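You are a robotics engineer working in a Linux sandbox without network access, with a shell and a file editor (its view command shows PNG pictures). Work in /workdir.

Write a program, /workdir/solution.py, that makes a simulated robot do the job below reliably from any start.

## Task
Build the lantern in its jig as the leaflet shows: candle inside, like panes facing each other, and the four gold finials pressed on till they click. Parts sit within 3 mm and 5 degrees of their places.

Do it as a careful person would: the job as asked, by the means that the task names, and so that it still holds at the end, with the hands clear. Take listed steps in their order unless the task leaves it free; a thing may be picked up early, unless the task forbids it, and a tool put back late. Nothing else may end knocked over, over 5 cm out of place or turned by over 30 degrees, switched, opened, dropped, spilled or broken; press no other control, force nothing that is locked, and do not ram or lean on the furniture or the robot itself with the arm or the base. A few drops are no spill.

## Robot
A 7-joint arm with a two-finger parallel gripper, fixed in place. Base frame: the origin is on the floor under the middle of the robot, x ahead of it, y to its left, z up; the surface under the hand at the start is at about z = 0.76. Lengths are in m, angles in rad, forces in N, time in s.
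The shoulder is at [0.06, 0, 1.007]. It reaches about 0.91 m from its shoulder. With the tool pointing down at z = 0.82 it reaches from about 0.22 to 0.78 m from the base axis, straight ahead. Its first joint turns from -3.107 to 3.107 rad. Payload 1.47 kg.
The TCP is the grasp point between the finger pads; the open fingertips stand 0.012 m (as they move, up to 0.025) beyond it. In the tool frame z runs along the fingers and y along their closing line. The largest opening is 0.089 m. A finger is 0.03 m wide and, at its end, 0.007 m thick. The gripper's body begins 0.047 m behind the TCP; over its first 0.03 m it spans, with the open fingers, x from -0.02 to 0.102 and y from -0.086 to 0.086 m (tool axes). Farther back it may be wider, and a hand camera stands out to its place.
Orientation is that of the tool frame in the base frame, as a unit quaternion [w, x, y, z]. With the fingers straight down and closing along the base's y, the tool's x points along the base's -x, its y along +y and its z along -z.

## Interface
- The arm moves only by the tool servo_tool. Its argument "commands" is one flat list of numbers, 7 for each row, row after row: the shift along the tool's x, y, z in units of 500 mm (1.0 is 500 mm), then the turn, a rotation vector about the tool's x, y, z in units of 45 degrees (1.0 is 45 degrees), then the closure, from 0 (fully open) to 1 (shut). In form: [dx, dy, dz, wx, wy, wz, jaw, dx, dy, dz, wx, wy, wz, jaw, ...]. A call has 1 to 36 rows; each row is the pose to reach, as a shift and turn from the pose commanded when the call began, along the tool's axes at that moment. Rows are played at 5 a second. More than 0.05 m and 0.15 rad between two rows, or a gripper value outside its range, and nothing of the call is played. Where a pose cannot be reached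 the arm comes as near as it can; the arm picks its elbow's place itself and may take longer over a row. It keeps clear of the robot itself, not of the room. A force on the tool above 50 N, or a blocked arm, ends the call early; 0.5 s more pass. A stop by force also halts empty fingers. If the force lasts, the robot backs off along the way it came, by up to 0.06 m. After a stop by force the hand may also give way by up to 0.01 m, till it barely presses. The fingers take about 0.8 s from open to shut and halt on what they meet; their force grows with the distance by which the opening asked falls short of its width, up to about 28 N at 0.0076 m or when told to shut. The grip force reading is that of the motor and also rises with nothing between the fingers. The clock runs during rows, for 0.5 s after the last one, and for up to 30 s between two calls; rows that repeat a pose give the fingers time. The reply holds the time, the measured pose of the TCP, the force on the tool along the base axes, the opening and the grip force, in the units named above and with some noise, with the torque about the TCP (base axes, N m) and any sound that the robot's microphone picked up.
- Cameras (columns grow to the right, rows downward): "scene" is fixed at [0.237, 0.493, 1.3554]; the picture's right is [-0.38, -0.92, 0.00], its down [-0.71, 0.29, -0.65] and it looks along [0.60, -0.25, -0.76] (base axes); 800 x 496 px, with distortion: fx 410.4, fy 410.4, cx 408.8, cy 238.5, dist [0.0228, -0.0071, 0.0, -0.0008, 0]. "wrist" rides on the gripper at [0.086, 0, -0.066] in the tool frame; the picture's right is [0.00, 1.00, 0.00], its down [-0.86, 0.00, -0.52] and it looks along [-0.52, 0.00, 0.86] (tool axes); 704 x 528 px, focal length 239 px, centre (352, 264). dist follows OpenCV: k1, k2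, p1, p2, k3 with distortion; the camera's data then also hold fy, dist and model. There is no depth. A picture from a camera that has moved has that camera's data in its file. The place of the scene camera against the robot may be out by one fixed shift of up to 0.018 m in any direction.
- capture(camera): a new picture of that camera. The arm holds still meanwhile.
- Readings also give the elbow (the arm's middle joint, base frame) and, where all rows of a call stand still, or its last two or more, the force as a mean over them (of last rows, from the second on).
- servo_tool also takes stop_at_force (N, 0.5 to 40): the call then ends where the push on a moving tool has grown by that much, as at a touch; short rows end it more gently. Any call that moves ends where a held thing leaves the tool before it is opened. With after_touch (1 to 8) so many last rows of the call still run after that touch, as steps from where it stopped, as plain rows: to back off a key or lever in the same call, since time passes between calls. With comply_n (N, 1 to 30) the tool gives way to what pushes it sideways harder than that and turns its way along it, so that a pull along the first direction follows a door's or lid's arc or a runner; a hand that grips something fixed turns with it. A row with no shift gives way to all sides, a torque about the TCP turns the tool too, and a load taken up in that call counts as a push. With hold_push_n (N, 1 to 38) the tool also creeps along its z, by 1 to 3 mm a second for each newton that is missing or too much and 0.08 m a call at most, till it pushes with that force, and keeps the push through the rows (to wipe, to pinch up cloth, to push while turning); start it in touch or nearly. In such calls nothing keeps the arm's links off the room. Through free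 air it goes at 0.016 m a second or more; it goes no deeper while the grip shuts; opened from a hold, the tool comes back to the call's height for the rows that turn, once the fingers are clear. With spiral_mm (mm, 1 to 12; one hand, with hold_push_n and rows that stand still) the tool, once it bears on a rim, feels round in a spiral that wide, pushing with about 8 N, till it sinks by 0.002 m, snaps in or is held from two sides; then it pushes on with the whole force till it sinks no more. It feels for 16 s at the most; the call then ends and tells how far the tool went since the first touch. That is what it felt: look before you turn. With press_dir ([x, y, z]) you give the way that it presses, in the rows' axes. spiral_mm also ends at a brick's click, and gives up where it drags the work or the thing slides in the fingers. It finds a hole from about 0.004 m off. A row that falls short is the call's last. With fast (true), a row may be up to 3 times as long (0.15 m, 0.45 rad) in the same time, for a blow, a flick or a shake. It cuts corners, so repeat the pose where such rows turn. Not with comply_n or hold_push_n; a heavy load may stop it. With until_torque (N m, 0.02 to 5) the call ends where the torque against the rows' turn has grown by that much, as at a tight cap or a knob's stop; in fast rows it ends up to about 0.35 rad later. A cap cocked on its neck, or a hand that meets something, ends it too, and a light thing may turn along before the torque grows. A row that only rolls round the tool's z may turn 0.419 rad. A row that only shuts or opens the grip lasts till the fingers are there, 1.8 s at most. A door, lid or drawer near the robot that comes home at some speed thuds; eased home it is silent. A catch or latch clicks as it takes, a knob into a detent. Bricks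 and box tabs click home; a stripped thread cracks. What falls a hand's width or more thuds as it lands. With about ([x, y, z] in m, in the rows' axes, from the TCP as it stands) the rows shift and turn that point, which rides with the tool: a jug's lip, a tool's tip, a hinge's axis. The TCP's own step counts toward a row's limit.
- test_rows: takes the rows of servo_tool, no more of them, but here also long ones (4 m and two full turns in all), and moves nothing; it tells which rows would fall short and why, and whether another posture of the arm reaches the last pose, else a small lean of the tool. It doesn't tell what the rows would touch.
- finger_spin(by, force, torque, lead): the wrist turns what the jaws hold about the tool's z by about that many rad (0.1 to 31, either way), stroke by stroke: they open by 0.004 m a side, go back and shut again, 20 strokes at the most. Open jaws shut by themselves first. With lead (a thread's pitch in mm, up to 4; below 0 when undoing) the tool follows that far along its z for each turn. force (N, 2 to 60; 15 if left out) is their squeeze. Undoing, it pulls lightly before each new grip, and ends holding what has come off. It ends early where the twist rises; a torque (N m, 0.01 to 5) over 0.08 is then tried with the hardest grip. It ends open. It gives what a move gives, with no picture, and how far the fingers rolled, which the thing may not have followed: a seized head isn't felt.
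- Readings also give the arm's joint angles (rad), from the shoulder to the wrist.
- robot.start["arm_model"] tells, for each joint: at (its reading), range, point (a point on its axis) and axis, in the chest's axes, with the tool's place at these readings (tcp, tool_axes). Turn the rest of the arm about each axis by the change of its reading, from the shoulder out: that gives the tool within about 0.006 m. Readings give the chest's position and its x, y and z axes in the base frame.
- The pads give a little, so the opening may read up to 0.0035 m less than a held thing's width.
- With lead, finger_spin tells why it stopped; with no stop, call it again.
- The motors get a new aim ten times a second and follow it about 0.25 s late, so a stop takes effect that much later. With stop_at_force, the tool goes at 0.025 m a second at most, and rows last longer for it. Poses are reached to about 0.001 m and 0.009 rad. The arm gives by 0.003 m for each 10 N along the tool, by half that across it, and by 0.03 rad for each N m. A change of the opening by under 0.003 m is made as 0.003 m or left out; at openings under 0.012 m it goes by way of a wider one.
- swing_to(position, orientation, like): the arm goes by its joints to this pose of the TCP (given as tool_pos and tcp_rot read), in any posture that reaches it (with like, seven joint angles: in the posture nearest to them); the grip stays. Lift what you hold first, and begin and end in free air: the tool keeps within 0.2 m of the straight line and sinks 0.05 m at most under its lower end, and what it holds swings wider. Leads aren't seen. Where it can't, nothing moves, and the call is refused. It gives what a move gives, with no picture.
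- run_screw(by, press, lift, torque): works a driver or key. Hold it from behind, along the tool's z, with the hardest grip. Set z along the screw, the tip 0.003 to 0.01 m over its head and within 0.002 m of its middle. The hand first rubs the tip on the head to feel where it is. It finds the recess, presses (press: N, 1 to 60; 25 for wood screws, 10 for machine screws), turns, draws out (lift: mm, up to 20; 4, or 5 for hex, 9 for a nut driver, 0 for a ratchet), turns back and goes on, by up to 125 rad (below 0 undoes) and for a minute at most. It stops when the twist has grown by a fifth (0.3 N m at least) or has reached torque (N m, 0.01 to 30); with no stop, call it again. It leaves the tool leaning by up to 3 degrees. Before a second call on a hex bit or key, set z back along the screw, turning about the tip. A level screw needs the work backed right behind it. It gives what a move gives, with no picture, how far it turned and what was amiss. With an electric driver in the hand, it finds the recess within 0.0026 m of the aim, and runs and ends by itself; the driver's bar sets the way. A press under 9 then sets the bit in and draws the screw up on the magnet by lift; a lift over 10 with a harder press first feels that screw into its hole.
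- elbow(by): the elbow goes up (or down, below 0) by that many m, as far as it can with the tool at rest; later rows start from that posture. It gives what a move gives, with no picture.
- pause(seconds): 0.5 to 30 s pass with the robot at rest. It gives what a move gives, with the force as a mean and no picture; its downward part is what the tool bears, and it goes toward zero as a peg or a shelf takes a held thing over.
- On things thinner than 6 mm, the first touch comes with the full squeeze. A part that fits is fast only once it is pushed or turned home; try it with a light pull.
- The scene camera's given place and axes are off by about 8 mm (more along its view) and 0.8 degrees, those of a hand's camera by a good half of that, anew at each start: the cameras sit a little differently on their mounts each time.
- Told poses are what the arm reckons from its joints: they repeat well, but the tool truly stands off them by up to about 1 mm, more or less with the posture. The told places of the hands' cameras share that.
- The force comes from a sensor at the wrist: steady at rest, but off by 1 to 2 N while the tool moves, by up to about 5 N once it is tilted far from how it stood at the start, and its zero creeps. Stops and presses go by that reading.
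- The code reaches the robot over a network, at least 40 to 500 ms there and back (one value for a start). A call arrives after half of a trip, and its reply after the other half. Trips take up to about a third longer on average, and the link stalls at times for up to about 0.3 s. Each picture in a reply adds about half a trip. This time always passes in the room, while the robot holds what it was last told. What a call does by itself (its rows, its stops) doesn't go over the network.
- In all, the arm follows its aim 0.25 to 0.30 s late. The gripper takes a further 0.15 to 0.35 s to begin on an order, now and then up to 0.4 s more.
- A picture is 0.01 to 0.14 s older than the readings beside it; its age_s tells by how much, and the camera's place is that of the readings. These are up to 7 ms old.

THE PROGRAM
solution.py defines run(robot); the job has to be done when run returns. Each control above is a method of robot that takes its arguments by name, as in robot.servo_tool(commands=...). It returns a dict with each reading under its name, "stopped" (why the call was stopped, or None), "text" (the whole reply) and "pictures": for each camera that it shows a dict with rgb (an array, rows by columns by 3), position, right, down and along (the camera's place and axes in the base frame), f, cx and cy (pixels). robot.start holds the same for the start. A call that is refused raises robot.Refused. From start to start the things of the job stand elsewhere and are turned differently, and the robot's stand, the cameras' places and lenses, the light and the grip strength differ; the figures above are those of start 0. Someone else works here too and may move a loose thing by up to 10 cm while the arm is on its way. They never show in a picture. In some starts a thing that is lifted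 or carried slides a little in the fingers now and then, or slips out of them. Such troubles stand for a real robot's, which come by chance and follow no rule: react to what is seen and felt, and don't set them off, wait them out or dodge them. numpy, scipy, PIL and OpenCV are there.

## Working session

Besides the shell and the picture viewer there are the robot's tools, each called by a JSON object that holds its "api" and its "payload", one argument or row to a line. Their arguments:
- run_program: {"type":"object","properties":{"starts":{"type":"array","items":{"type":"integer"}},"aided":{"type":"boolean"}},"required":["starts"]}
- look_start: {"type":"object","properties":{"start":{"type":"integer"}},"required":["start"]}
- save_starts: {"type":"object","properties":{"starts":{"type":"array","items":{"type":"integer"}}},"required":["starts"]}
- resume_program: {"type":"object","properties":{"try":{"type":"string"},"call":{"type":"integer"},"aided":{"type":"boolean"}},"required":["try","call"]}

Start 0 reads:
t: 0.0
tool_pos: [0.4308, 0.316, 1.0622]
tcp_rot: [0.0, 0.0, 1.0, 0.0]
wrist_force: [0.0, 0.0, 0.0]
torque: [0.0, 0.0, 0.0]
grip_width: 0.0887
grasp_force: 0.1
joint angles: [0.689, 0.026, 0.017, 1.738, 0.0, 1.377, -2.435]
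elbow: [0.106, 0.0391, 1.2988]
chest position: [-0.0002, -0.0001, 1.0071]
chest axes: [[1.0, -0.0002, 0.0], [0.0002, 1.0, 0.0], [0.0, 0.0, 1.0]]
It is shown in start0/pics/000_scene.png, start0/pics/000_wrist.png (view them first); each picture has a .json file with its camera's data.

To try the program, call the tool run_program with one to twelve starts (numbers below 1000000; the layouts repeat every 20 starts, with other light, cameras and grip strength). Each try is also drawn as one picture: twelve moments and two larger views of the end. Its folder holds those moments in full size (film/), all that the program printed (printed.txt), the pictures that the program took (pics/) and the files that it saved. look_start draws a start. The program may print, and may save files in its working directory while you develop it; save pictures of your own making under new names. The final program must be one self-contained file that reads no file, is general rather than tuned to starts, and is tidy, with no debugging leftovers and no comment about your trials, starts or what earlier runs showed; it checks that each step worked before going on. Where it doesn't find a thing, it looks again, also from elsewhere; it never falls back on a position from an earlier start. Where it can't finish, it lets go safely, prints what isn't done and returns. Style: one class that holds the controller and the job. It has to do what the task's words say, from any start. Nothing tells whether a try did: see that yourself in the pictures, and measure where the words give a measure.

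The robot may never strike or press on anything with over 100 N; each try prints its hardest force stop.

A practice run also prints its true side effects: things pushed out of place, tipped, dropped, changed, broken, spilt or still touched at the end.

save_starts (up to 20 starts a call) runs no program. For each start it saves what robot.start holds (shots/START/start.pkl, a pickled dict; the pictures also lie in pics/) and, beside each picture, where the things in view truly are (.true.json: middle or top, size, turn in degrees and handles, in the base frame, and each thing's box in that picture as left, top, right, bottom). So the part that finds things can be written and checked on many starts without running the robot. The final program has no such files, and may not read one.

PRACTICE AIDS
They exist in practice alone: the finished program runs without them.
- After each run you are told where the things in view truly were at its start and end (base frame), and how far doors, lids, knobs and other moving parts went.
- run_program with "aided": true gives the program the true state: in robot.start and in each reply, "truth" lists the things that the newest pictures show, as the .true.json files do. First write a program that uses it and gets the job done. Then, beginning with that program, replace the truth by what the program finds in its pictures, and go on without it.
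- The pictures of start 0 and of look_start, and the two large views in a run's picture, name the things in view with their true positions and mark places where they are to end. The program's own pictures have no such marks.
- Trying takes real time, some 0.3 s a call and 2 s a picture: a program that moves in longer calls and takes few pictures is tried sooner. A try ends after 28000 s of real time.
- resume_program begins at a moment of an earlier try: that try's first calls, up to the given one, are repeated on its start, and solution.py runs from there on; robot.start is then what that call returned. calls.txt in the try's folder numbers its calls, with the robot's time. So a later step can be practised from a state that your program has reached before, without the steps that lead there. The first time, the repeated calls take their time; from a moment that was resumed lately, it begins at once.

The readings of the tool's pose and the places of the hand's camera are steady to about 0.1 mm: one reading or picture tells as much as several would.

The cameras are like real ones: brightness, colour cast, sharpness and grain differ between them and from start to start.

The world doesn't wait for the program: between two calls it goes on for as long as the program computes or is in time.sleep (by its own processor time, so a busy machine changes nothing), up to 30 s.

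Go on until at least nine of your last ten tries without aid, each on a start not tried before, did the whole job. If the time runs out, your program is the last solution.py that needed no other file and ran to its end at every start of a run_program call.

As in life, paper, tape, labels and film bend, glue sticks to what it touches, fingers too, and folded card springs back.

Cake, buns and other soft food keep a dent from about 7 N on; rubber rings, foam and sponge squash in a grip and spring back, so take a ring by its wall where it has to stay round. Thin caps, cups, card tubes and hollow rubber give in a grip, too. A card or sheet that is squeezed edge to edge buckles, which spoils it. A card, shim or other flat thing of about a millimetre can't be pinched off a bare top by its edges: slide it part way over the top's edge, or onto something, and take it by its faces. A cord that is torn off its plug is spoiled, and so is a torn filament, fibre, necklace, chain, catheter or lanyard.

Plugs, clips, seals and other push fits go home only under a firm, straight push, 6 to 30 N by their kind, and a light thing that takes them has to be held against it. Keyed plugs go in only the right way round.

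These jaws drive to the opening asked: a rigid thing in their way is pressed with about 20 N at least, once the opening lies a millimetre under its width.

```bash
cd /workdir; ls -laR . | head -50; cat start0/pics/*.json; nproc; free -g; python3 -c "import cv2, numpy, scipy; print(cv2.__version__, numpy.__version__, scipy.__version__)"
```

```text
.:
total 16
drwxr-xr-x  4 agent agent 4096 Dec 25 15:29 .
drwxr-xr-x 22 root  root  4096 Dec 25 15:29 ..
drwxr-xr-x  2 agent agent 4096 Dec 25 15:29 pics
drwxr-xr-x  3 agent agent 4096 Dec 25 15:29 start0

./pics:
total 8
drwxr-xr-x 2 agent agent 4096 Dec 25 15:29 .
drwxr-xr-x 4 agent agent 4096 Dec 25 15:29 ..

./start0:
total 12
drwxr-xr-x 3 agent agent 4096 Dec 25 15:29 .
drwxr-xr-x 4 agent agent 4096 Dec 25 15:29 ..
drwxr-xr-x 2 agent agent 4096 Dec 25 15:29 pics

./start0/pics:
total 1104
drwxr-xr-x 2 agent agent   4096 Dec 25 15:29 .
drwxr-xr-x 3 agent agent   4096 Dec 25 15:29 ..
-rw-r--r-- 1 agent agent    273 Jan  1  1970 000_scene.json
-rw-r--r-- 1 agent agent 533350 Jan  1  1970 000_scene.png
-rw-r--r-- 1 agent agent    194 Jan  1  1970 000_wrist.json
-rw-r--r-- 1 agent agent 574697 Jan  1  1970 000_wrist.png
{"position": [0.237, 0.493, 1.3554], "right": [-0.3802, -0.9249, 0.0], "down": [-0.7059, 0.2902, -0.6461], "along": [0.5976, -0.2457, -0.7632], "f": 410.4, "cx": 408.8, "cy": 238.5, "fy": 410.4, "dist": [0.0228, -0.0071, 0.0, -0.0008, 0], "model": "radial", "age_s": 0.064}{"position": [0.3443, 0.3159, 1.1276], "right": [0.001, 1.0, 0.0003], "down": [0.8555, -0.001, 0.5179], "along": [0.5179, -0.0003, -0.8555], "f": 239.3, "cx": 352.0, "cy": 264.0, "age_s": 0.031}2
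               total        used        free      shared  buff/cache   available
Mem:               3           0           3           0           0           3
Swap:              0           0           0
4.12.0 2.3.5 1.16.1
```

View /workdir/start0/pics/000_scene.png

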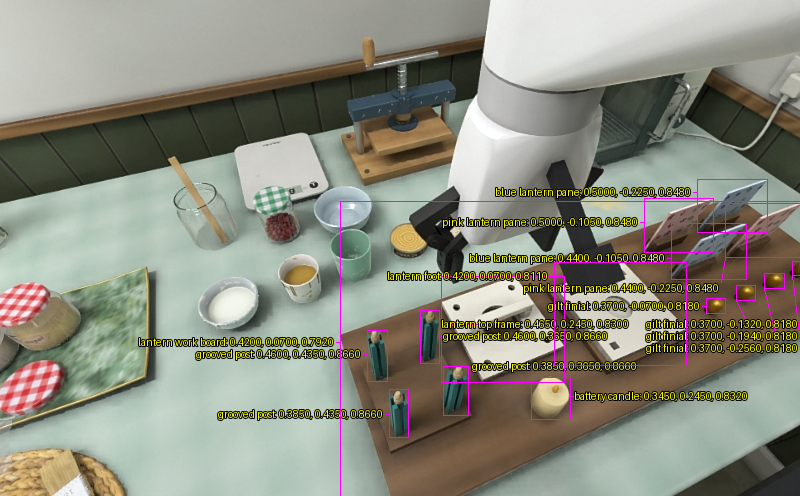

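View /workdir/start0/pics/000_wrist.png

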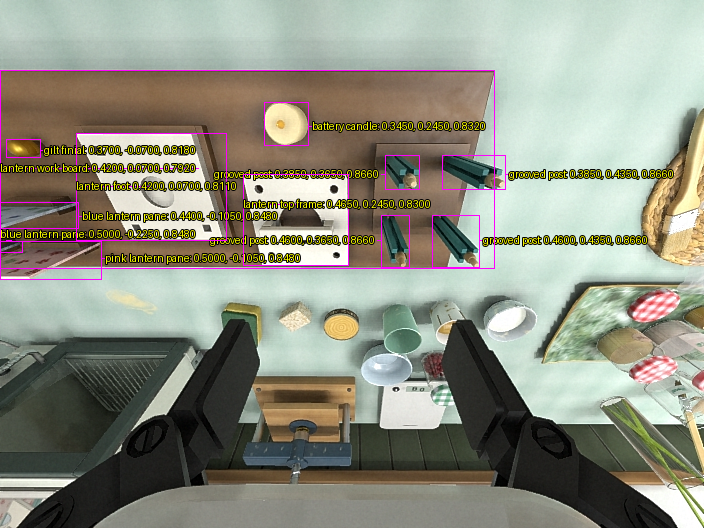

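{"api": "save_starts", "payload": {
  "starts": [0,1,2,3,4,5,6,7,8,9,10,11,12,13,14,15,16,17,18,19]
}}

```text
shots/0: start.pkl, pics/000_scene.true.json, pics/000_wrist.true.json
shots/1: start.pkl, pics/000_scene.true.json, pics/000_wrist.true.json
shots/2: start.pkl, pics/000_scene.true.json, pics/000_wrist.true.json
shots/3: start.pkl, pics/000_scene.true.json, pics/000_wrist.true.json
shots/4: start.pkl, pics/000_scene.true.json, pics/000_wrist.true.json
shots/5: start.pkl, pics/000_scene.true.json, pics/000_wrist.true.json
shots/6: start.pkl, pics/000_scene.true.json, pics/000_wrist.true.json
shots/7: start.pkl, pics/000_scene.true.json, pics/000_wrist.true.json
shots/8: start.pkl, pics/000_scene.true.json, pics/000_wrist.true.json
shots/9: start.pkl, pics/000_scene.true.json, pics/000_wrist.true.json
shots/10: start.pkl, pics/000_scene.true.json, pics/000_wrist.true.json
shots/11: start.pkl, pics/000_scene.true.json, pics/000_wrist.true.json
shots/12: start.pkl, pics/000_scene.true.json, pics/000_wrist.true.json
shots/13: start.pkl, pics/000_scene.true.json, pics/000_wrist.true.json
shots/14: start.pkl, pics/000_scene.true.json, pics/000_wrist.true.json
shots/15: start.pkl, pics/000_scene.true.json, pics/000_wrist.true.json
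shots/16: start.pkl, pics/000_scene.true.json, pics/000_wrist.true.json
shots/17: start.pkl, pics/000_scene.true.json, pics/000_wrist.true.json
shots/18: start.pkl, pics/000_scene.true.json, pics/000_wrist.true.json
shots/19: start.pkl, pics/000_scene.true.json, pics/000_wrist.true.json
```

{"api": "look_start", "payload": {
  "start": 1
}}

```text
t: 0.0
tool_pos: [0.4355, -0.1693, 1.0832]
tcp_rot: [0.0, 0.0, 1.0, 0.0]
wrist_force: [0.0, 0.0, 0.0]
torque: [0.0, 0.0, 0.0]
grip_width: 0.0888
grasp_force: 0.1
joint angles: [-0.824, -0.241, 0.349, 1.944, 0.082, 1.426, 2.644]
elbow: [0.0578, 0.028, 1.3031]
chest position: [-0.0001, 0.0001, 1.007]
chest axes: [[1.0, -0.0002, 0.0], [0.0002, 1.0, 0.0], [0.0, 0.0, 1.0]]
pictures: runs/002_start1/pics/000_scene.png, runs/002_start1/pics/000_wrist.png
```

```bash
cd /workdir; ls -R shots/0; cat shots/0/pics/000_scene.true.json; echo; cat shots/0/pics/000_wrist.true.json | head -c 3000; python3 -c "
import pickle
s=pickle.load(open('shots/0/start.pkl','rb'))
for k,v in s.items():
    if k=='pictures':
        for c,d in v.items(): print(c,{a:(b if a!='rgb' else b.shape) for a,b in d.items()})
    else: print(k,':',v)
"
```

```text
shots/0:
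pics
start.pkl

shots/0/pics:
000_scene.json
000_scene.png
000_scene.true.json
000_wrist.json
000_wrist.png
000_wrist.true.json
{"time_s": 0.0, "things": [{"name": "battery candle", "centre": [0.345, 0.245, 0.832], "size": [0.038, 0.038, 0.064], "yaw": -90.0, "tilt": 0, "foot_top_z": [0.8, 0.864], "box": [531, 377, 570, 419]}, {"name": "grooved post", "centre": [0.385, 0.435, 0.866], "size": [0.016, 0.016, 0.131], "yaw": -90.0, "tilt": 0, "foot_top_z": [0.801, 0.932], "box": [389, 389, 408, 437]}, {"name": "grooved post", "centre": [0.385, 0.365, 0.866], "size": [0.016, 0.016, 0.131], "yaw": -90.0, "tilt": 0, "foot_top_z": [0.801, 0.932], "box": [443, 366, 468, 415]}, {"name": "grooved post", "centre": [0.46, 0.435, 0.866], "size": [0.016, 0.016, 0.131], "yaw": -90.0, "tilt": 0, "foot_top_z": [0.801, 0.932], "box": [367, 330, 387, 381]}, {"name": "grooved post", "centre": [0.46, 0.365, 0.866], "size": [0.016, 0.016, 0.131], "yaw": -90.0, "tilt": 0, "foot_top_z": [0.801, 0.932], "box": [420, 310, 439, 363]}, {"name": "pink lantern pane", "centre": [0.5, -0.105, 0.848], "size": [0.086, 0.003, 0.096], "yaw": -90.0, "tilt": 0, "foot_top_z": [0.8, 0.896], "box": [644, 198, 713, 252]}, {"name": "blue lantern pane", "centre": [0.5, -0.225, 0.848], "size": [0.086, 0.003, 0.096], "yaw": -90.0, "tilt": 0, "foot_top_z": [0.8, 0.896], "box": [697, 179, 767, 232]}, {"name": "blue lantern pane", "centre": [0.44, -0.105, 0.848], "size": [0.086, 0.003, 0.096], "yaw": -90.0, "tilt": 0, "foot_top_z": [0.8, 0.896], "box": [671, 223, 746, 279]}, {"name": "pink lantern pane", "centre": [0.44, -0.225, 0.848], "size": [0.086, 0.003, 0.096], "yaw": -90.0, "tilt": 0, "foot_top_z": [0.8, 0.896], "box": [725, 203, 802, 257]}, {"name": "lantern top frame", "centre": [0.465, 0.245, 0.83], "size": [0.13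, 0.13, 0.044], "yaw": -90.0, "tilt": 0, "foot_top_z": [0.808, 0.852], "box": [441, 276, 564, 382]}, {"name": "gilt finial", "centre": [0.37, -0.07, 0.818], "size": [0.018, 0.018, 0.021], "yaw": -90.0, "tilt": 0, "foot_top_z": [0.808, 0.829], "box": [706, 298, 725, 313]}, {"name": "gilt finial", "centre": [0.37, -0.132, 0.818], "size": [0.018, 0.018, 0.021], "yaw": -90.0, "tilt": 0, "foot_top_z": [0.808, 0.829], "box": [736, 285, 755, 300]}, {"name": "gilt finial", "centre": [0.37, -0.194, 0.818], "size": [0.018, 0.018, 0.021], "yaw": -90.0, "tilt": 0, "foot_top_z": [0.808, 0.829], "box": [764, 273, 784, 288]}, {"name": "gilt finial", "centre": [0.37, -0.256, 0.818], "size": [0.018, 0.018, 0.021], "yaw": -90.0, "tilt": 0, "foot_top_z": [0.808, 0.829], "box": [792, 261, 812, 275]}, {"name": "lantern foot", "centre": [0.42, 0.07, 0.811], "size": [0.13, 0.13, 0.022], "yaw": -90.0, "tilt": 0, "foot_top_z": [0.8, 0.822], "box": [554, 262, 686, 365]}, {"name": "lantern work board", "centre": [0.42, 0.07, 0.792], "size": [0.8, 0.25, 0.064], "yaw": -90.0, "tilt": 0, "foot_top_z": [0.76, 0.824], "box": [340, 201, 828, 500]}]}
{"time_s": 0.0, "things": [{"name": "battery candle", "centre": [0.345, 0.245, 0.832], "size": [0.038, 0.038, 0.064], "yaw": -90.0, "tilt": 0, "foot_top_z": [0.8, 0.864], "box": [264, 102, 308, 145]}, {"name": "grooved post", "centre": [0.385, 0.435, 0.866], "size": [0.016, 0.016, 0.131], "yaw": -90.0, "tilt": 0, "foot_top_z": [0.801, 0.932], "box": [442, 155, 505, 189]}, {"name": "grooved post", "centre": [0.385, 0.365, 0.866], "size": [0.016, 0.016, 0.131], "yaw": -90.0, "tilt": 0, "foot_top_z": [0.801, 0.932], "box": [385, 155, 419, 189]}, {"name": "grooved post", "centre": [0.46, 0.435, 0.866], "size": [0.016, 0.016, 0.131], "yaw": -90.0, "tilt": 0, "foot_top_z":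 [0.801, 0.932], "box": [432, 215, 479, 267]}, {"name": "grooved post", "centre": [0.46, 0.365, 0.866], "size": [0.016, 0.016, 0.131], "yaw": -90.0, "tilt": 0, "foot_top_z": [0.801, 0.932], "box": [381, 215, 409, 267]}, {"name": "pink lantern pane", "centre": [0.5, -0.105, 0.848], "size": [0.086, 0.003, 0.096], "yaw": -90.0, "tilt": 0, "foot_top_z": [0.8, 0.896], "box": [0, 241, 101, 279]}, {"name": "blue lantern pane", "centre": [0.5, -0.225, 0.848], "size": [0.086, 0.003, 0.096], "yaw": -90.0, "tilt": 0, "foot_top_z": [0.8, 0.896], "box": [0, 241, 22, 252]}, {"name": "blue lantern pane", "centre": [0.44, -0.105, 0.848], "size": [0.086, 0.003, 0.096], "yaw": -90.0, "tilt": 0, "foot_top_z": [0.8, 0.896], "box": [0, 202, 78, 228]}, {"name": "pink lantern pane", "centre": [0.44, -0.225, 0.848], "size": [0.086, 0.003, 0.096], "yaw": -90.0, "tilt": 0, "foot_top_z": [0.8, 0.896]}, {"name": "lantern top frame", "centre": [0.465, 0.245, 0.83], "size": [0.13, 0.13, 0.044], "yaw": -90.0, "tilt": 0, "foot_top_z": [0.808, 0.852], "box": [243, 174, 348, 265]}, {"name": "gilt finial", "centre": [0.37, -0.07, 0.818], "size": [0.018, 0.018, 0.021], "yaw": -90.0, "tilt": 0, "foot_top_z": [0.808, 0.829], "box": [6, 139, 40, 157]}, {"name": "gilt finial", "centre": [0.37, -0.132, 0.818], "size": [0.018, 0.018, 0.021], "yaw": -90.0, "tilt": 0, "foot_top_z": [0.808, 0.829]}, {"name": "gilt finial", "centre": [0.37, -0.194, 0.818], "size": [0.018, 0.018, 0.021], "yaw": -90.0, "tilt": 0, "foot_top_z": [0.808, 0.829]}, {"name": "gilt finial", "centre": [0.37, -0.256, 0.818], "size": [0.018, 0.018, 0.021], "yaw": -90.0, "tilt": 0, "foot_top_z": [0.808, 0.829]}, {"name": "lantern foot", "centre": [0.42, 0.07, 0.811], "size": [0.13, 0.13, 0.022], "yaw": -90.0, "tilt": 0, "foot_top_z": [0.8, 0.822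], "box": [76, 133, 226, 240]}, {"name": "lantern work board", "centre": [0.42, 0.07, 0.792], "size": [0.8, 0.25, 0.064], "yaw": -90.0, "tilt": 0, "foot_top_z": [0.76, 0.824], "box": [0, 70, 494, 268]}]}stopped : None
text : t: 0.0
tool_pos: [0.4308, 0.316, 1.0622]
tcp_rot: [0.0, 0.0, 1.0, 0.0]
wrist_force: [0.0, 0.0, 0.0]
torque: [0.0, 0.0, 0.0]
grip_width: 0.0887
grasp_force: 0.1
joint angles: [0.689, 0.026, 0.017, 1.738, 0.0, 1.377, -2.435]
elbow: [0.106, 0.0391, 1.2988]
chest position: [-0.0002, -0.0001, 1.0071]
chest axes: [[1.0, -0.0002, 0.0], [0.0002, 1.0, 0.0], [0.0, 0.0, 1.0]]
t : 0.0
tool_pos : [0.4308, 0.316, 1.0622]
tcp_rot : [0.0, 0.0, 1.0, 0.0]
wrist_force : [0.0, 0.0, 0.0]
torque : [0.0, 0.0, 0.0]
grip_width : 0.0887
grasp_force : 0.1
joint angles : [0.689, 0.026, 0.017, 1.738, 0.0, 1.377, -2.435]
elbow : [0.106, 0.0391, 1.2988]
chest position : [-0.0002, -0.0001, 1.0071]
chest axes : [[1.0, -0.0002, 0.0], [0.0002, 1.0, 0.0], [0.0, 0.0, 1.0]]
scene {'position': array([0.237 , 0.493 , 1.3554]), 'right': array([-0.3802, -0.9249,  0.    ]), 'down': array([-0.7059,  0.2902, -0.6461]), 'along': array([ 0.5976, -0.2457, -0.7632]), 'f': 410.4, 'cx': 408.8, 'cy': 238.5, 'fy': 410.4, 'dist': array([ 0.0228, -0.0071,  0.    , -0.0008,  0.    ]), 'model': 'radial', 'age_s': 0.064, 'rgb': (496, 800, 3)}
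wrist {'position': array([0.3443, 0.3159, 1.1276]), 'right': array([1.e-03, 1.e+00, 3.e-04]), 'down': array([ 0.8555, -0.001 ,  0.5179]), 'along': array([ 5.179e-01, -3.000e-04, -8.555e-01]), 'f': 239.3, 'cx': 352.0, 'cy': 264.0, 'age_s': 0.031, 'rgb': (528, 704, 3)}
arm_model : {'at': [0.68853, 0.02548, 0.01798, 1.73887, -0.00035, 1.37654, -2.43473], 'range': [[-3.05433, 3.05433], [-2.02458, 2.05949], [-3.05433, 3.05433], [-0.05236, 3.15905], [-3.05433, 3.05433], [-1.65806, 3.10669], [-3.05433, 3.05433]], 'point': [[0.06, 0.0, 0.0], [0.06, 0.0, 0.0], [0.0658, 0.0047, 0.2929], [0.1057, 0.0388, 0.2916], [0.3727, 0.2667, 0.3018], [0.3727, 0.2667, 0.3018], [0.4305, 0.3161, 0.2048]], 'axis': [[0.0, 0.0, 1.0], [-0.6355, 0.7721, 0.0], [0.0196, 0.0162, 0.9997], [-0.6492, 0.7606, 0.0005], [0.7464, 0.6371, -0.1923], [-0.6492, 0.7606, 0.0], [0.0005, 0.0005, -1.0]], 'slides': [False, False, False, False, False, False, False], 'tcp': [0.4306, 0.3161, 0.055], 'tool_axes': [[-1.0, 0.0003, -0.0005], [0.0003, 1.0, 0.0005], [0.0005, 0.0005, -1.0]]}
```

View /workdir/runs/002_start1/pics/000_scene.png

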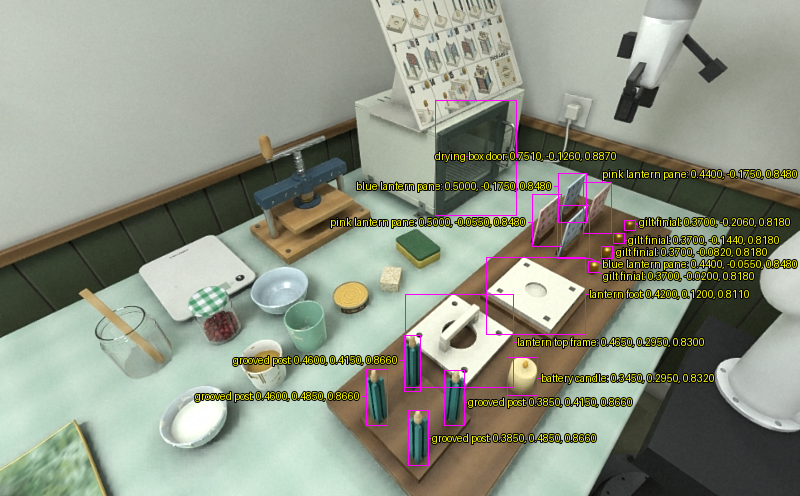

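View /workdir/runs/002_start1/pics/000_wrist.png

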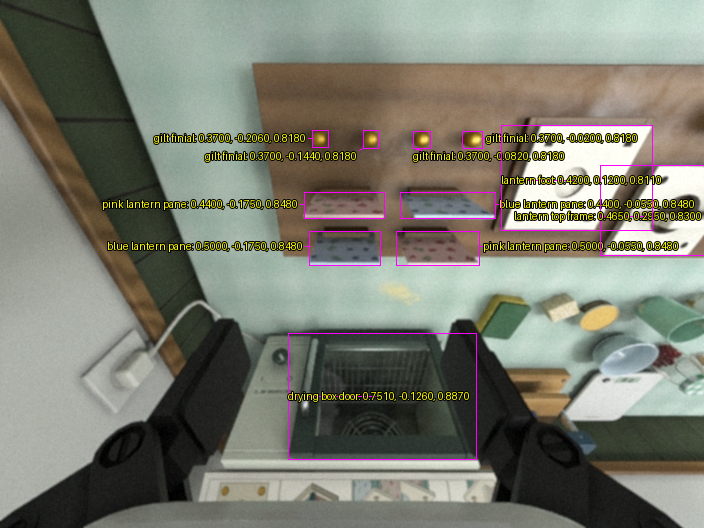

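```bash
cd /workdir; cat > truth.py <<'E'
import json,pickle,numpy as np
def things(s):
    out={}
    for c in ('scene','wrist'):
        for t in json.load(open(f'shots/{s}/pics/000_{c}.true.json'))['things']:
            out[(t['name'],tuple(t['centre']))]=t
    return list(out.values())
if __name__=='__main__':
  for s in range(20):
    st=pickle.load(open(f'shots/{s}/start.pkl','rb'))
    print('==',s,st['tool_pos'],st['tcp_rot'],st['joint angles'],st['pictures']['scene']['position'],st['pictures']['wrist']['f'], st['chest position'])
    for t in things(s): print('   ',t['name'],t['centre'],t['size'],t['yaw'])
E
python3 truth.py | head -150; python3 truth.py | grep -E "==|board"
```

```text
== 0 [0.4308, 0.316, 1.0622] [0.0, 0.0, 1.0, 0.0] [0.689, 0.026, 0.017, 1.738, 0.0, 1.377, -2.435] [0.237  0.493  1.3554] 239.3 [-0.0002, -0.0001, 1.0071]
    battery candle [0.345, 0.245, 0.832] [0.038, 0.038, 0.064] -90.0
    grooved post [0.385, 0.435, 0.866] [0.016, 0.016, 0.131] -90.0
    grooved post [0.385, 0.365, 0.866] [0.016, 0.016, 0.131] -90.0
    grooved post [0.46, 0.435, 0.866] [0.016, 0.016, 0.131] -90.0
    grooved post [0.46, 0.365, 0.866] [0.016, 0.016, 0.131] -90.0
    pink lantern pane [0.5, -0.105, 0.848] [0.086, 0.003, 0.096] -90.0
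    blue lantern pane [0.5, -0.225, 0.848] [0.086, 0.003, 0.096] -90.0
    blue lantern pane [0.44, -0.105, 0.848] [0.086, 0.003, 0.096] -90.0
    pink lantern pane [0.44, -0.225, 0.848] [0.086, 0.003, 0.096] -90.0
    lantern top frame [0.465, 0.245, 0.83] [0.13, 0.13, 0.044] -90.0
    gilt finial [0.37, -0.07, 0.818] [0.018, 0.018, 0.021] -90.0
    gilt finial [0.37, -0.132, 0.818] [0.018, 0.018, 0.021] -90.0
    gilt finial [0.37, -0.194, 0.818] [0.018, 0.018, 0.021] -90.0
    gilt finial [0.37, -0.256, 0.818] [0.018, 0.018, 0.021] -90.0
    lantern foot [0.42, 0.07, 0.811] [0.13, 0.13, 0.022] -90.0
    lantern work board [0.42, 0.07, 0.792] [0.8, 0.25, 0.064] -90.0
== 1 [0.4355, -0.1693, 1.0832] [0.0, 0.0, 1.0, 0.0] [-0.824, -0.241, 0.349, 1.944, 0.082, 1.426, 2.644] [0.235  0.6339 1.3589] 239.3 [-0.0001, 0.0001, 1.007]
    battery candle [0.345, 0.295, 0.832] [0.038, 0.038, 0.064] -90.0
    grooved post [0.385, 0.485, 0.866] [0.016, 0.016, 0.131] -90.0
    grooved post [0.385, 0.415, 0.866] [0.016, 0.016, 0.131] -90.0
    grooved post [0.46, 0.485, 0.866] [0.016, 0.016, 0.131] -90.0
    grooved post [0.46, 0.415, 0.866] [0.016, 0.016, 0.131] -90.0
    pink lantern pane [0.5, -0.055, 0.848] [0.086, 0.003, 0.096] -90.0
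    blue lantern pane [0.5, -0.175, 0.848] [0.086, 0.003, 0.096] -90.0
    blue lantern pane [0.44, -0.055, 0.848] [0.086, 0.003, 0.096] -90.0
    pink lantern pane [0.44, -0.175, 0.848] [0.086, 0.003, 0.096] -90.0
    lantern top frame [0.465, 0.295, 0.83] [0.13, 0.13, 0.044] -90.0
    gilt finial [0.37, -0.02, 0.818] [0.018, 0.018, 0.021] -90.0
    gilt finial [0.37, -0.082, 0.818] [0.018, 0.018, 0.021] -90.0
    gilt finial [0.37, -0.144, 0.818] [0.018, 0.018, 0.021] -90.0
    gilt finial [0.37, -0.206, 0.818] [0.018, 0.018, 0.021] -90.0
== 0 [0.4308, 0.316, 1.0622] [0.0, 0.0, 1.0, 0.0] [0.689, 0.026, 0.017, 1.738, 0.0, 1.377, -2.435] [0.237  0.493  1.3554] 239.3 [-0.0002, -0.0001, 1.0071]
    lantern work board [0.42, 0.07, 0.792] [0.8, 0.25, 0.064] -90.0
== 1 [0.4355, -0.1693, 1.0832] [0.0, 0.0, 1.0, 0.0] [-0.824, -0.241, 0.349, 1.944, 0.082, 1.426, 2.644] [0.235  0.6339 1.3589] 239.3 [-0.0001, 0.0001, 1.007]Traceback (most recent call last):
  File "/workdir/truth.py", line 12, in <module>
    for t in things(s): print('   ',t['name'],t['centre'],t['size'],t['yaw'])
                                                          ~^^^^^^^^
KeyError: 'size'
Traceback (most recent call last):
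  File "/workdir/truth.py", line 12, in <module>
    for t in things(s): print('   ',t['name'],t['centre'],t['size'],t['yaw'])
                                                          ~^^^^^^^^
KeyError: 'size'
```

```bash
cd /workdir; mkdir -p v; python3 -c "
import pickle,numpy as np,cv2
for c in ('scene','wrist'):
  for h in (0,1):
    ims=[pickle.load(open(f'shots/{s}/start.pkl','rb'))['pictures'][c]['rgb'] for s in range(h*10,h*10+10)]
    ims=[cv2.resize(i,None,fx=.75,fy=.75,interpolation=cv2.INTER_AREA) for i in ims]
    ims+= [ims[0]*0]*2
    m=np.vstack([np.hstack(ims[r*3:r*3+3]) for r in range(4)])
    cv2.imwrite(f'v/all_{c}{h}.png',m[:,:,::-1])
"
```

```text
(no output)
```

```bash
cd /workdir; cat > truth.py <<'E'
import json,pickle,numpy as np
def things(s):
    out={}
    for c in ('scene','wrist'):
        for t in json.load(open(f'shots/{s}/pics/000_{c}.true.json'))['things']:
            if 'size' in t: out[(t['name'],tuple(t['centre']))]=t
    return list(out.values())
if __name__=='__main__':
  for s in range(20):
    st=pickle.load(open(f'shots/{s}/start.pkl','rb'))
    print('==',s,st['tool_pos'],st['tcp_rot'],st['joint angles'],st['pictures']['scene']['position'],st['pictures']['wrist']['f'], st['chest position'])
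    T=things(s)
    f=[t for t in T if t['name']=='lantern foot']
    if not f: print('no foot',[(t['name'],t['centre']) for t in T]); continue
    f=f[0]; print('  foot',f['centre'],f['yaw'])
    a=np.radians(f['yaw']+90); R=np.array([[np.cos(a),np.sin(a)],[-np.sin(a),np.cos(a)]])
    print('   ',' | '.join(f"{t['name'].split()[0][:4]}{t['name'].split()[-1][:3]} {np.round(1000*R@(np.array(t['centre'][:2])-f['centre'][:2])).astype(int).tolist()} {t['yaw']-f['yaw']:.0f}" for t in sorted(T,key=lambda t:t['name'])))
E
python3 truth.py
```

```text
== 0 [0.4308, 0.316, 1.0622] [0.0, 0.0, 1.0, 0.0] [0.689, 0.026, 0.017, 1.738, 0.0, 1.377, -2.435] [0.237  0.493  1.3554] 239.3 [-0.0002, -0.0001, 1.0071]
  foot [0.42, 0.07, 0.811] -90.0
    battcan [-75, 175] 0 | bluepan [80, -295] 0 | bluepan [20, -175] 0 | giltfin [-50, -140] 0 | giltfin [-50, -202] 0 | giltfin [-50, -264] 0 | giltfin [-50, -326] 0 | groopos [-35, 365] 0 | groopos [-35, 295] 0 | groopos [40, 365] 0 | groopos [40, 295] 0 | lantfoo [0, 0] 0 | lantfra [45, 175] 0 | lantboa [0, 0] 0 | pinkpan [80, -175] 0 | pinkpan [20, -295] 0
== 1 [0.4355, -0.1693, 1.0832] [0.0, 0.0, 1.0, 0.0] [-0.824, -0.241, 0.349, 1.944, 0.082, 1.426, 2.644] [0.235  0.6339 1.3589] 239.3 [-0.0001, 0.0001, 1.007]
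  foot [0.42, 0.12, 0.811] -90.0
    battcan [-75, 175] 0 | bluepan [80, -295] 0 | bluepan [20, -175] 0 | giltfin [-50, -140] 0 | giltfin [-50, -202] 0 | giltfin [-50, -264] 0 | giltfin [-50, -326] 0 | groopos [-35, 365] 0 | groopos [-35, 295] 0 | groopos [40, 365] 0 | groopos [40, 295] 0 | lantfoo [0, 0] 0 | lantfra [45, 175] 0 | pinkpan [80, -175] 0 | pinkpan [20, -295] 0
== 2 [0.2976, -0.3716, 1.057] [0.0, 0.0, 1.0, 0.0] [-1.007, -0.129, 0.005, 1.923, 0.0, 1.347, 2.138] [0.2285 0.4789 1.3599] 239.3 [0.0002, -0.0001, 1.0069]
  foot [0.47, -0.08, 0.811] -90.0
    battcan [-75, 175] 0 | bluepan [80, -295] 0 | bluepan [20, -175] 0 | giltfin [-50, -140] 0 | giltfin [-50, -202] 0 | giltfin [-50, -264] 0 | giltfin [-50, -326] 0 | groopos [-35, 365] 0 | groopos [-35, 295] 0 | groopos [40, 365] 0 | groopos [40, 295] 0 | lantfoo [0, 0] 0 | lantfra [45, 175] 0 | lantboa [0, 0] 0 | pinkpan [80, -175] 0 | pinkpan [20, -295] 0
== 3 [0.3753, -0.0679, 1.1286] [0.0, 0.001, 1.0, 0.0] [-1.648, -0.949, 0.747, 1.986, 0.62, 1.888, 2.208] [0.2226 0.4804 1.3565] 239.3 [0.0001, 0.0001, 1.007]
  foot [0.42, 0.02, 0.811] -90.0
    battcan [-75, 175] 0 | bluepan [80, -295] 0 | bluepan [20, -175] 0 | giltfin [-50, -140] 0 | giltfin [-50, -202] 0 | giltfin [-50, -264] 0 | giltfin [-50, -326] 0 | groopos [-35, 365] 0 | groopos [-35, 295] 0 | groopos [40, 365] 0 | groopos [40, 295] 0 | lantfoo [0, 0] 0 | lantfra [45, 175] 0 | lantboa [0, 0] 0 | pinkpan [80, -175] 0 | pinkpan [20, -295] 0
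== 4 [0.3813, 0.0956, 1.111] [0.002, 0.0, 1.0, 0.0] [1.246, -0.651, -0.637, 2.058, -0.372, 1.627, -2.452] [0.4068 0.634  1.5144] 239.3 [-0.0001, -0.0, 1.0071]
  foot [0.47, 0.07, 0.811] -90.0
    battcan [-75, 175] 0 | bluepan [80, -295] 0 | bluepan [20, -175] 0 | giltfin [-50, -140] 0 | giltfin [-50, -202] 0 | giltfin [-50, -264] 0 | giltfin [-50, -326] 0 | groopos [-35, 365] 0 | groopos [-35, 295] 0 | groopos [40, 365] 0 | groopos [40, 295] 0 | lantfoo [0, 0] 0 | lantfra [45, 175] 0 | lantboa [0, 0] 0 | pinkpan [80, -175] 0 | pinkpan [20, -295] 0
== 5 [0.3959, -0.0038, 1.1144] [0.0, 0.0, 1.0, 0.0] [-1.56, -1.026, 0.794, 1.99, 0.705, 1.915, 2.346] [0.4114 0.4824 1.3577] 239.3 [-0.0001, 0.0, 1.007]
  foot [0.52, -0.03, 0.811] -90.0
    battcan [-75, 175] 0 | bluepan [80, -295] 0 | bluepan [20, -175] 0 | giltfin [-50, -140] 0 | giltfin [-50, -202] 0 | giltfin [-50, -264] 0 | giltfin [-50, -326] 0 | groopos [-35, 365] 0 | groopos [-35, 295] 0 | groopos [40, 365] 0 | groopos [40, 295] 0 | lantfoo [0, 0] 0 | lantfra [45, 175] 0 | lantboa [0, 0] 0 | pinkpan [80, -175] 0 | pinkpan [20, -295] 0
== 6 [0.3789, 0.3026, 1.1059] [0.001, 0.0, 1.0, 0.0] [0.759, -0.124, 0.0, 1.778, 0.0, 1.487, -2.381] [0.3972 0.6293 1.3577] 239.3 [0.0, -0.0, 1.0069]
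no foot [('battery candle', [0.495, 0.145, 0.832]), ('grooved post', [0.535, 0.335, 0.866]), ('grooved post', [0.535, 0.265, 0.866]), ('grooved post', [0.61, 0.335, 0.866]), ('grooved post', [0.61, 0.265, 0.866]), ('pink lantern pane', [0.65, -0.205, 0.848]), ('blue lantern pane', [0.65, -0.325, 0.848]), ('blue lantern pane', [0.59, -0.205, 0.848]), ('pink lantern pane', [0.59, -0.325, 0.848]), ('lantern top frame', [0.615, 0.145, 0.83]), ('gilt finial', [0.52, -0.17, 0.818]), ('gilt finial', [0.52, -0.232, 0.818]), ('gilt finial', [0.52, -0.294, 0.818]), ('gilt finial', [0.52, -0.356, 0.818])]
== 7 [0.3674, 0.086, 1.0749] [0.001, 0.0, 1.0, 0.002] [1.22, -0.744, -0.639, 2.208, -0.414, 1.566, -2.419] [0.0554 0.6319 1.5157] 239.3 [-0.0001, -0.0, 1.007]
  foot [0.42, 0.07, 0.811] -90.0
    battcan [-75, 175] 0 | bluepan [80, -295] 0 | bluepan [20, -175] 0 | giltfin [-50, -140] 0 | giltfin [-50, -202] 0 | giltfin [-50, -264] 0 | giltfin [-50, -326] 0 | groopos [-35, 365] 0 | groopos [-35, 295] 0 | groopos [40, 365] 0 | groopos [40, 295] 0 | lantfoo [0, 0] 0 | lantfra [45, 175] 0 | lantboa [0, 0] 0 | pinkpan [80, -175] 0 | pinkpan [20, -295] 0
== 8 [0.3387, 0.1963, 1.125] [0.0, 0.0, 1.0, 0.0] [0.969, -0.461, -0.258, 2.011, -0.113, 1.578, -2.407] [0.3931 0.6385 1.5119] 239.3 [0.0, 0.0001, 1.007]
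  foot [0.52, 0.12, 0.811] -90.0
    battcan [-75, 175] 0 | bluepan [80, -295] 0 | bluepan [20, -175] 0 | giltfin [-50, -140] 0 | giltfin [-50, -202] 0 | giltfin [-50, -264] 0 | giltfin [-50, -326] 0 | groopos [-35, 365] 0 | groopos [-35, 295] 0 | groopos [40, 365] 0 | groopos [40, 295] 0 | lantfoo [0, 0] 0 | lantfra [45, 175] 0 | lantboa [0, 0] 0 | pinkpan [80, -175] 0 | pinkpan [20, -295] 0
== 9 [0.4627, -0.0174, 1.1359] [0.0, 0.0, 1.0, 0.0] [1.695, -0.899, -0.967, 1.728, -0.756, 1.92, -2.492] [0.0613 0.4816 1.5185] 239.3 [0.0, 0.0, 1.0071]
  foot [0.42, 0.02, 0.811] -90.0
    battcan [-75, 175] 0 | bluepan [80, -295] 0 | bluepan [20, -175] 0 | giltfin [-50, -140] 0 | giltfin [-50, -202] 0 | giltfin [-50, -264] 0 | giltfin [-50, -326] 0 | groopos [-35, 365] 0 | groopos [-35, 295] 0 | groopos [40, 365] 0 | groopos [40, 295] 0 | lantfoo [0, 0] 0 | lantfra [45, 175] 0 | lantboa [0, 0] 0 | pinkpan [80, -175] 0 | pinkpan [20, -295] 0
== 10 [0.262, 0.399, 1.093] [0.0, -0.001, 1.0, 0.0] [1.082, -0.105, 0.019, 1.794, 0.002, 1.45, -2.042] [0.4059 0.6387 1.5116] 239.3 [-0.0001, 0.0, 1.0073]
no foot [('battery candle', [0.495, 0.295, 0.832]), ('grooved post', [0.535, 0.485, 0.866]), ('grooved post', [0.535, 0.415, 0.866]), ('grooved post', [0.61, 0.485, 0.866]), ('grooved post', [0.61, 0.415, 0.866]), ('pink lantern pane', [0.65, -0.055, 0.848]), ('blue lantern pane', [0.65, -0.175, 0.848]), ('blue lantern pane', [0.59, -0.055, 0.848]), ('pink lantern pane', [0.59, -0.175, 0.848]), ('lantern top frame', [0.615, 0.295, 0.83]), ('gilt finial', [0.52, -0.02, 0.818]), ('gilt finial', [0.52, -0.082, 0.818]), ('gilt finial', [0.52, -0.144, 0.818]), ('gilt finial', [0.52, -0.206, 0.818])]
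== 11 [0.4285, -0.1755, 1.0445] [0.0, 0.0, 1.0, 0.0] [-0.759, -0.251, 0.279, 2.07, 0.072, 1.314, 2.635] [0.406  0.6279 1.5201] 239.3 [0.0001, 0.0001, 1.0069]
  foot [0.47, -0.03, 0.811] -90.0
    battcan [-75, 175] 0 | bluepan [80, -295] 0 | bluepan [20, -175] 0 | giltfin [-50, -140] 0 | giltfin [-50, -202] 0 | giltfin [-50, -264] 0 | giltfin [-50, -326] 0 | groopos [-35, 365] 0 | groopos [-35, 295] 0 | groopos [40, 365] 0 | groopos [40, 295] 0 | lantfoo [0, 0] 0 | lantfra [45, 175] 0 | lantboa [0, 0] 0 | pinkpan [80, -175] 0 | pinkpan [20, -295] 0
== 12 [0.4172, -0.3336, 1.0444] [0.0, 0.0, 1.0, 0.0] [-0.696, 0.031, -0.056, 1.782, 0.002, 1.328, 2.389] [0.4132 0.4847 1.3571] 239.3 [-0.0001, 0.0001, 1.0071]
  foot [0.47, 0.02, 0.811] -90.0
    battcan [-75, 175] 0 | bluepan [80, -295] 0 | bluepan [20, -175] 0 | dryiplu [250, -618] -90 | giltfin [-50, -140] 0 | giltfin [-50, -202] 0 | giltfin [-50, -264] 0 | giltfin [-50, -326] 0 | groopos [-35, 365] 0 | groopos [-35, 295] 0 | groopos [40, 365] 0 | groopos [40, 295] 0 | lantfoo [0, 0] 0 | lantfra [45, 175] 0 | pinkpan [80, -175] 0 | pinkpan [20, -295] 0
== 13 [0.3421, 0.3116, 1.1443] [0.0, 0.0, 1.0, 0.0] [0.829, -0.164, 0.005, 1.709, 0.0, 1.597, -2.307] [0.3902 0.4893 1.3526] 239.3 [-0.0, -0.0, 1.007]
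no foot [('battery candle', [0.395, 0.145, 0.832]), ('grooved post', [0.435, 0.335, 0.866]), ('grooved post', [0.435, 0.265, 0.866]), ('grooved post', [0.51, 0.335, 0.866]), ('grooved post', [0.51, 0.265, 0.866]), ('pink lantern pane', [0.55, -0.205, 0.848]), ('blue lantern pane', [0.55, -0.325, 0.848]), ('blue lantern pane', [0.49, -0.205, 0.848]), ('pink lantern pane', [0.49, -0.325, 0.848]), ('lantern top frame', [0.515, 0.145, 0.83]), ('gilt finial', [0.42, -0.17, 0.818]), ('gilt finial', [0.42, -0.232, 0.818]), ('gilt finial', [0.42, -0.294, 0.818])]
== 14 [0.3401, 0.1945, 1.1318] [0.0, 0.001, 1.0, 0.0] [0.897, -0.449, -0.211, 1.988, -0.091, 1.593, -2.436] [0.4102 0.6383 1.5131] 239.3 [0.0001, 0.0, 1.0071]
  foot [0.52, 0.07, 0.811] -90.0
    battcan [-75, 175] 0 | bluepan [80, -295] 0 | bluepan [20, -175] 0 | giltfin [-50, -140] 0 | giltfin [-50, -202] 0 | giltfin [-50, -264] 0 | giltfin [-50, -326] 0 | groopos [-35, 365] 0 | groopos [-35, 295] 0 | groopos [40, 365] 0 | groopos [40, 295] 0 | lantfoo [0, 0] 0 | lantfra [45, 175] 0 | lantboa [0, 0] 0 | pinkpan [80, -175] 0 | pinkpan [20, -295] 0
== 15 [0.337, 0.3609, 1.1418] [0.0, 0.0, 1.0, 0.0] [0.897, -0.047, 0.019, 1.592, 0.002, 1.597, -2.227] [0.3963 0.6284 1.5189] 239.3 [0.0003, -0.0, 1.007]
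no foot [('battery candle', [0.495, 0.195, 0.832]), ('grooved post', [0.535, 0.385, 0.866]), ('grooved post', [0.535, 0.315, 0.866]), ('grooved post', [0.61, 0.385, 0.866]), ('grooved post', [0.61, 0.315, 0.866]), ('pink lantern pane', [0.65, -0.155, 0.848]), ('blue lantern pane', [0.65, -0.275, 0.848]), ('blue lantern pane', [0.59, -0.155, 0.848]), ('pink lantern pane', [0.59, -0.275, 0.848]), ('lantern top frame', [0.615, 0.195, 0.83]), ('gilt finial', [0.52, -0.12, 0.818]), ('gilt finial', [0.52, -0.182, 0.818]), ('gilt finial', [0.52, -0.244, 0.818]), ('gilt finial', [0.52, -0.306, 0.818])]
== 16 [0.4492, -0.111, 1.0445] [-0.001, 0.001, 1.0, 0.001] [-0.749, -0.276, 0.412, 2.077, 0.113, 1.321, 2.763] [0.2347 0.6309 1.362 ] 239.3 [0.0001, 0.0, 1.007]
  foot [0.47, -0.03, 0.811] -90.0
    battcan [-75, 175] 0 | bluepan [80, -295] 0 | bluepan [20, -175] 0 | giltfin [-50, -140] 0 | giltfin [-50, -202] 0 | giltfin [-50, -264] 0 | giltfin [-50, -326] 0 | groopos [-35, 365] 0 | groopos [-35, 295] 0 | groopos [40, 365] 0 | groopos [40, 295] 0 | lantfoo [0, 0] 0 | lantfra [45, 175] 0 | lantboa [0, 0] 0 | pinkpan [80, -175] 0 | pinkpan [20, -295] 0
== 17 [0.3799, 0.0948, 1.1215] [0.0, 0.0, 1.0, 0.0] [1.422, -0.728, -0.709, 2.012, -0.452, 1.709, -2.354] [0.0738 0.4945 1.5226] 239.3 [-0.0001, 0.0, 1.007]
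  foot [0.42, -0.08, 0.811] -90.0
    battcan [-75, 175] 0 | bluepan [80, -295] 0 | bluepan [20, -175] 0 | giltfin [-50, -140] 0 | giltfin [-50, -202] 0 | giltfin [-50, -264] 0 | giltfin [-50, -326] 0 | groopos [-35, 365] 0 | groopos [-35, 295] 0 | groopos [40, 365] 0 | groopos [40, 295] 0 | lantfoo [0, 0] 0 | lantfra [45, 175] 0 | lantboa [0, 0] 0 | pinkpan [80, -175] 0 | pinkpan [20, -295] 0
== 18 [0.3778, 0.1022, 1.1116] [0.0, 0.0, 1.0, 0.0] [1.442, -0.74, -0.716, 2.047, -0.461, 1.684, -2.328] [0.4038 0.6352 1.513 ] 239.3 [0.0001, 0.0001, 1.007]
  foot [0.52, 0.07, 0.811] -90.0
    battcan [-75, 175] 0 | bluepan [80, -295] 0 | bluepan [20, -175] 0 | giltfin [-50, -140] 0 | giltfin [-50, -202] 0 | giltfin [-50, -264] 0 | giltfin [-50, -326] 0 | groopos [-35, 365] 0 | groopos [-35, 295] 0 | groopos [40, 365] 0 | groopos [40, 295] 0 | lantfoo [0, 0] 0 | lantfra [45, 175] 0 | lantboa [0, 0] 0 | pinkpan [80, -175] 0 | pinkpan [20, -295] 0
== 19 [0.3844, -0.3627, 1.0852] [-0.001, -0.001, 1.0, 0.0] [-0.834, 0.03, -0.007, 1.667, 0.0, 1.445, 2.3] [0.227  0.6284 1.3598] 239.3 [-0.0, 0.0001, 1.0071]
  foot [0.47, -0.03, 0.811] -90.0
    battcan [-75, 175] 0 | bluepan [80, -295] 0 | bluepan [20, -175] 0 | giltfin [-50, -140] 0 | giltfin [-50, -202] 0 | giltfin [-50, -264] 0 | giltfin [-50, -326] 0 | groopos [-35, 365] 0 | groopos [-35, 295] 0 | groopos [40, 365] 0 | groopos [40, 295] 0 | lantfoo [0, 0] 0 | lantfra [45, 175] 0 | pinkpan [80, -175] 0 | pinkpan [20, -295] 0
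```

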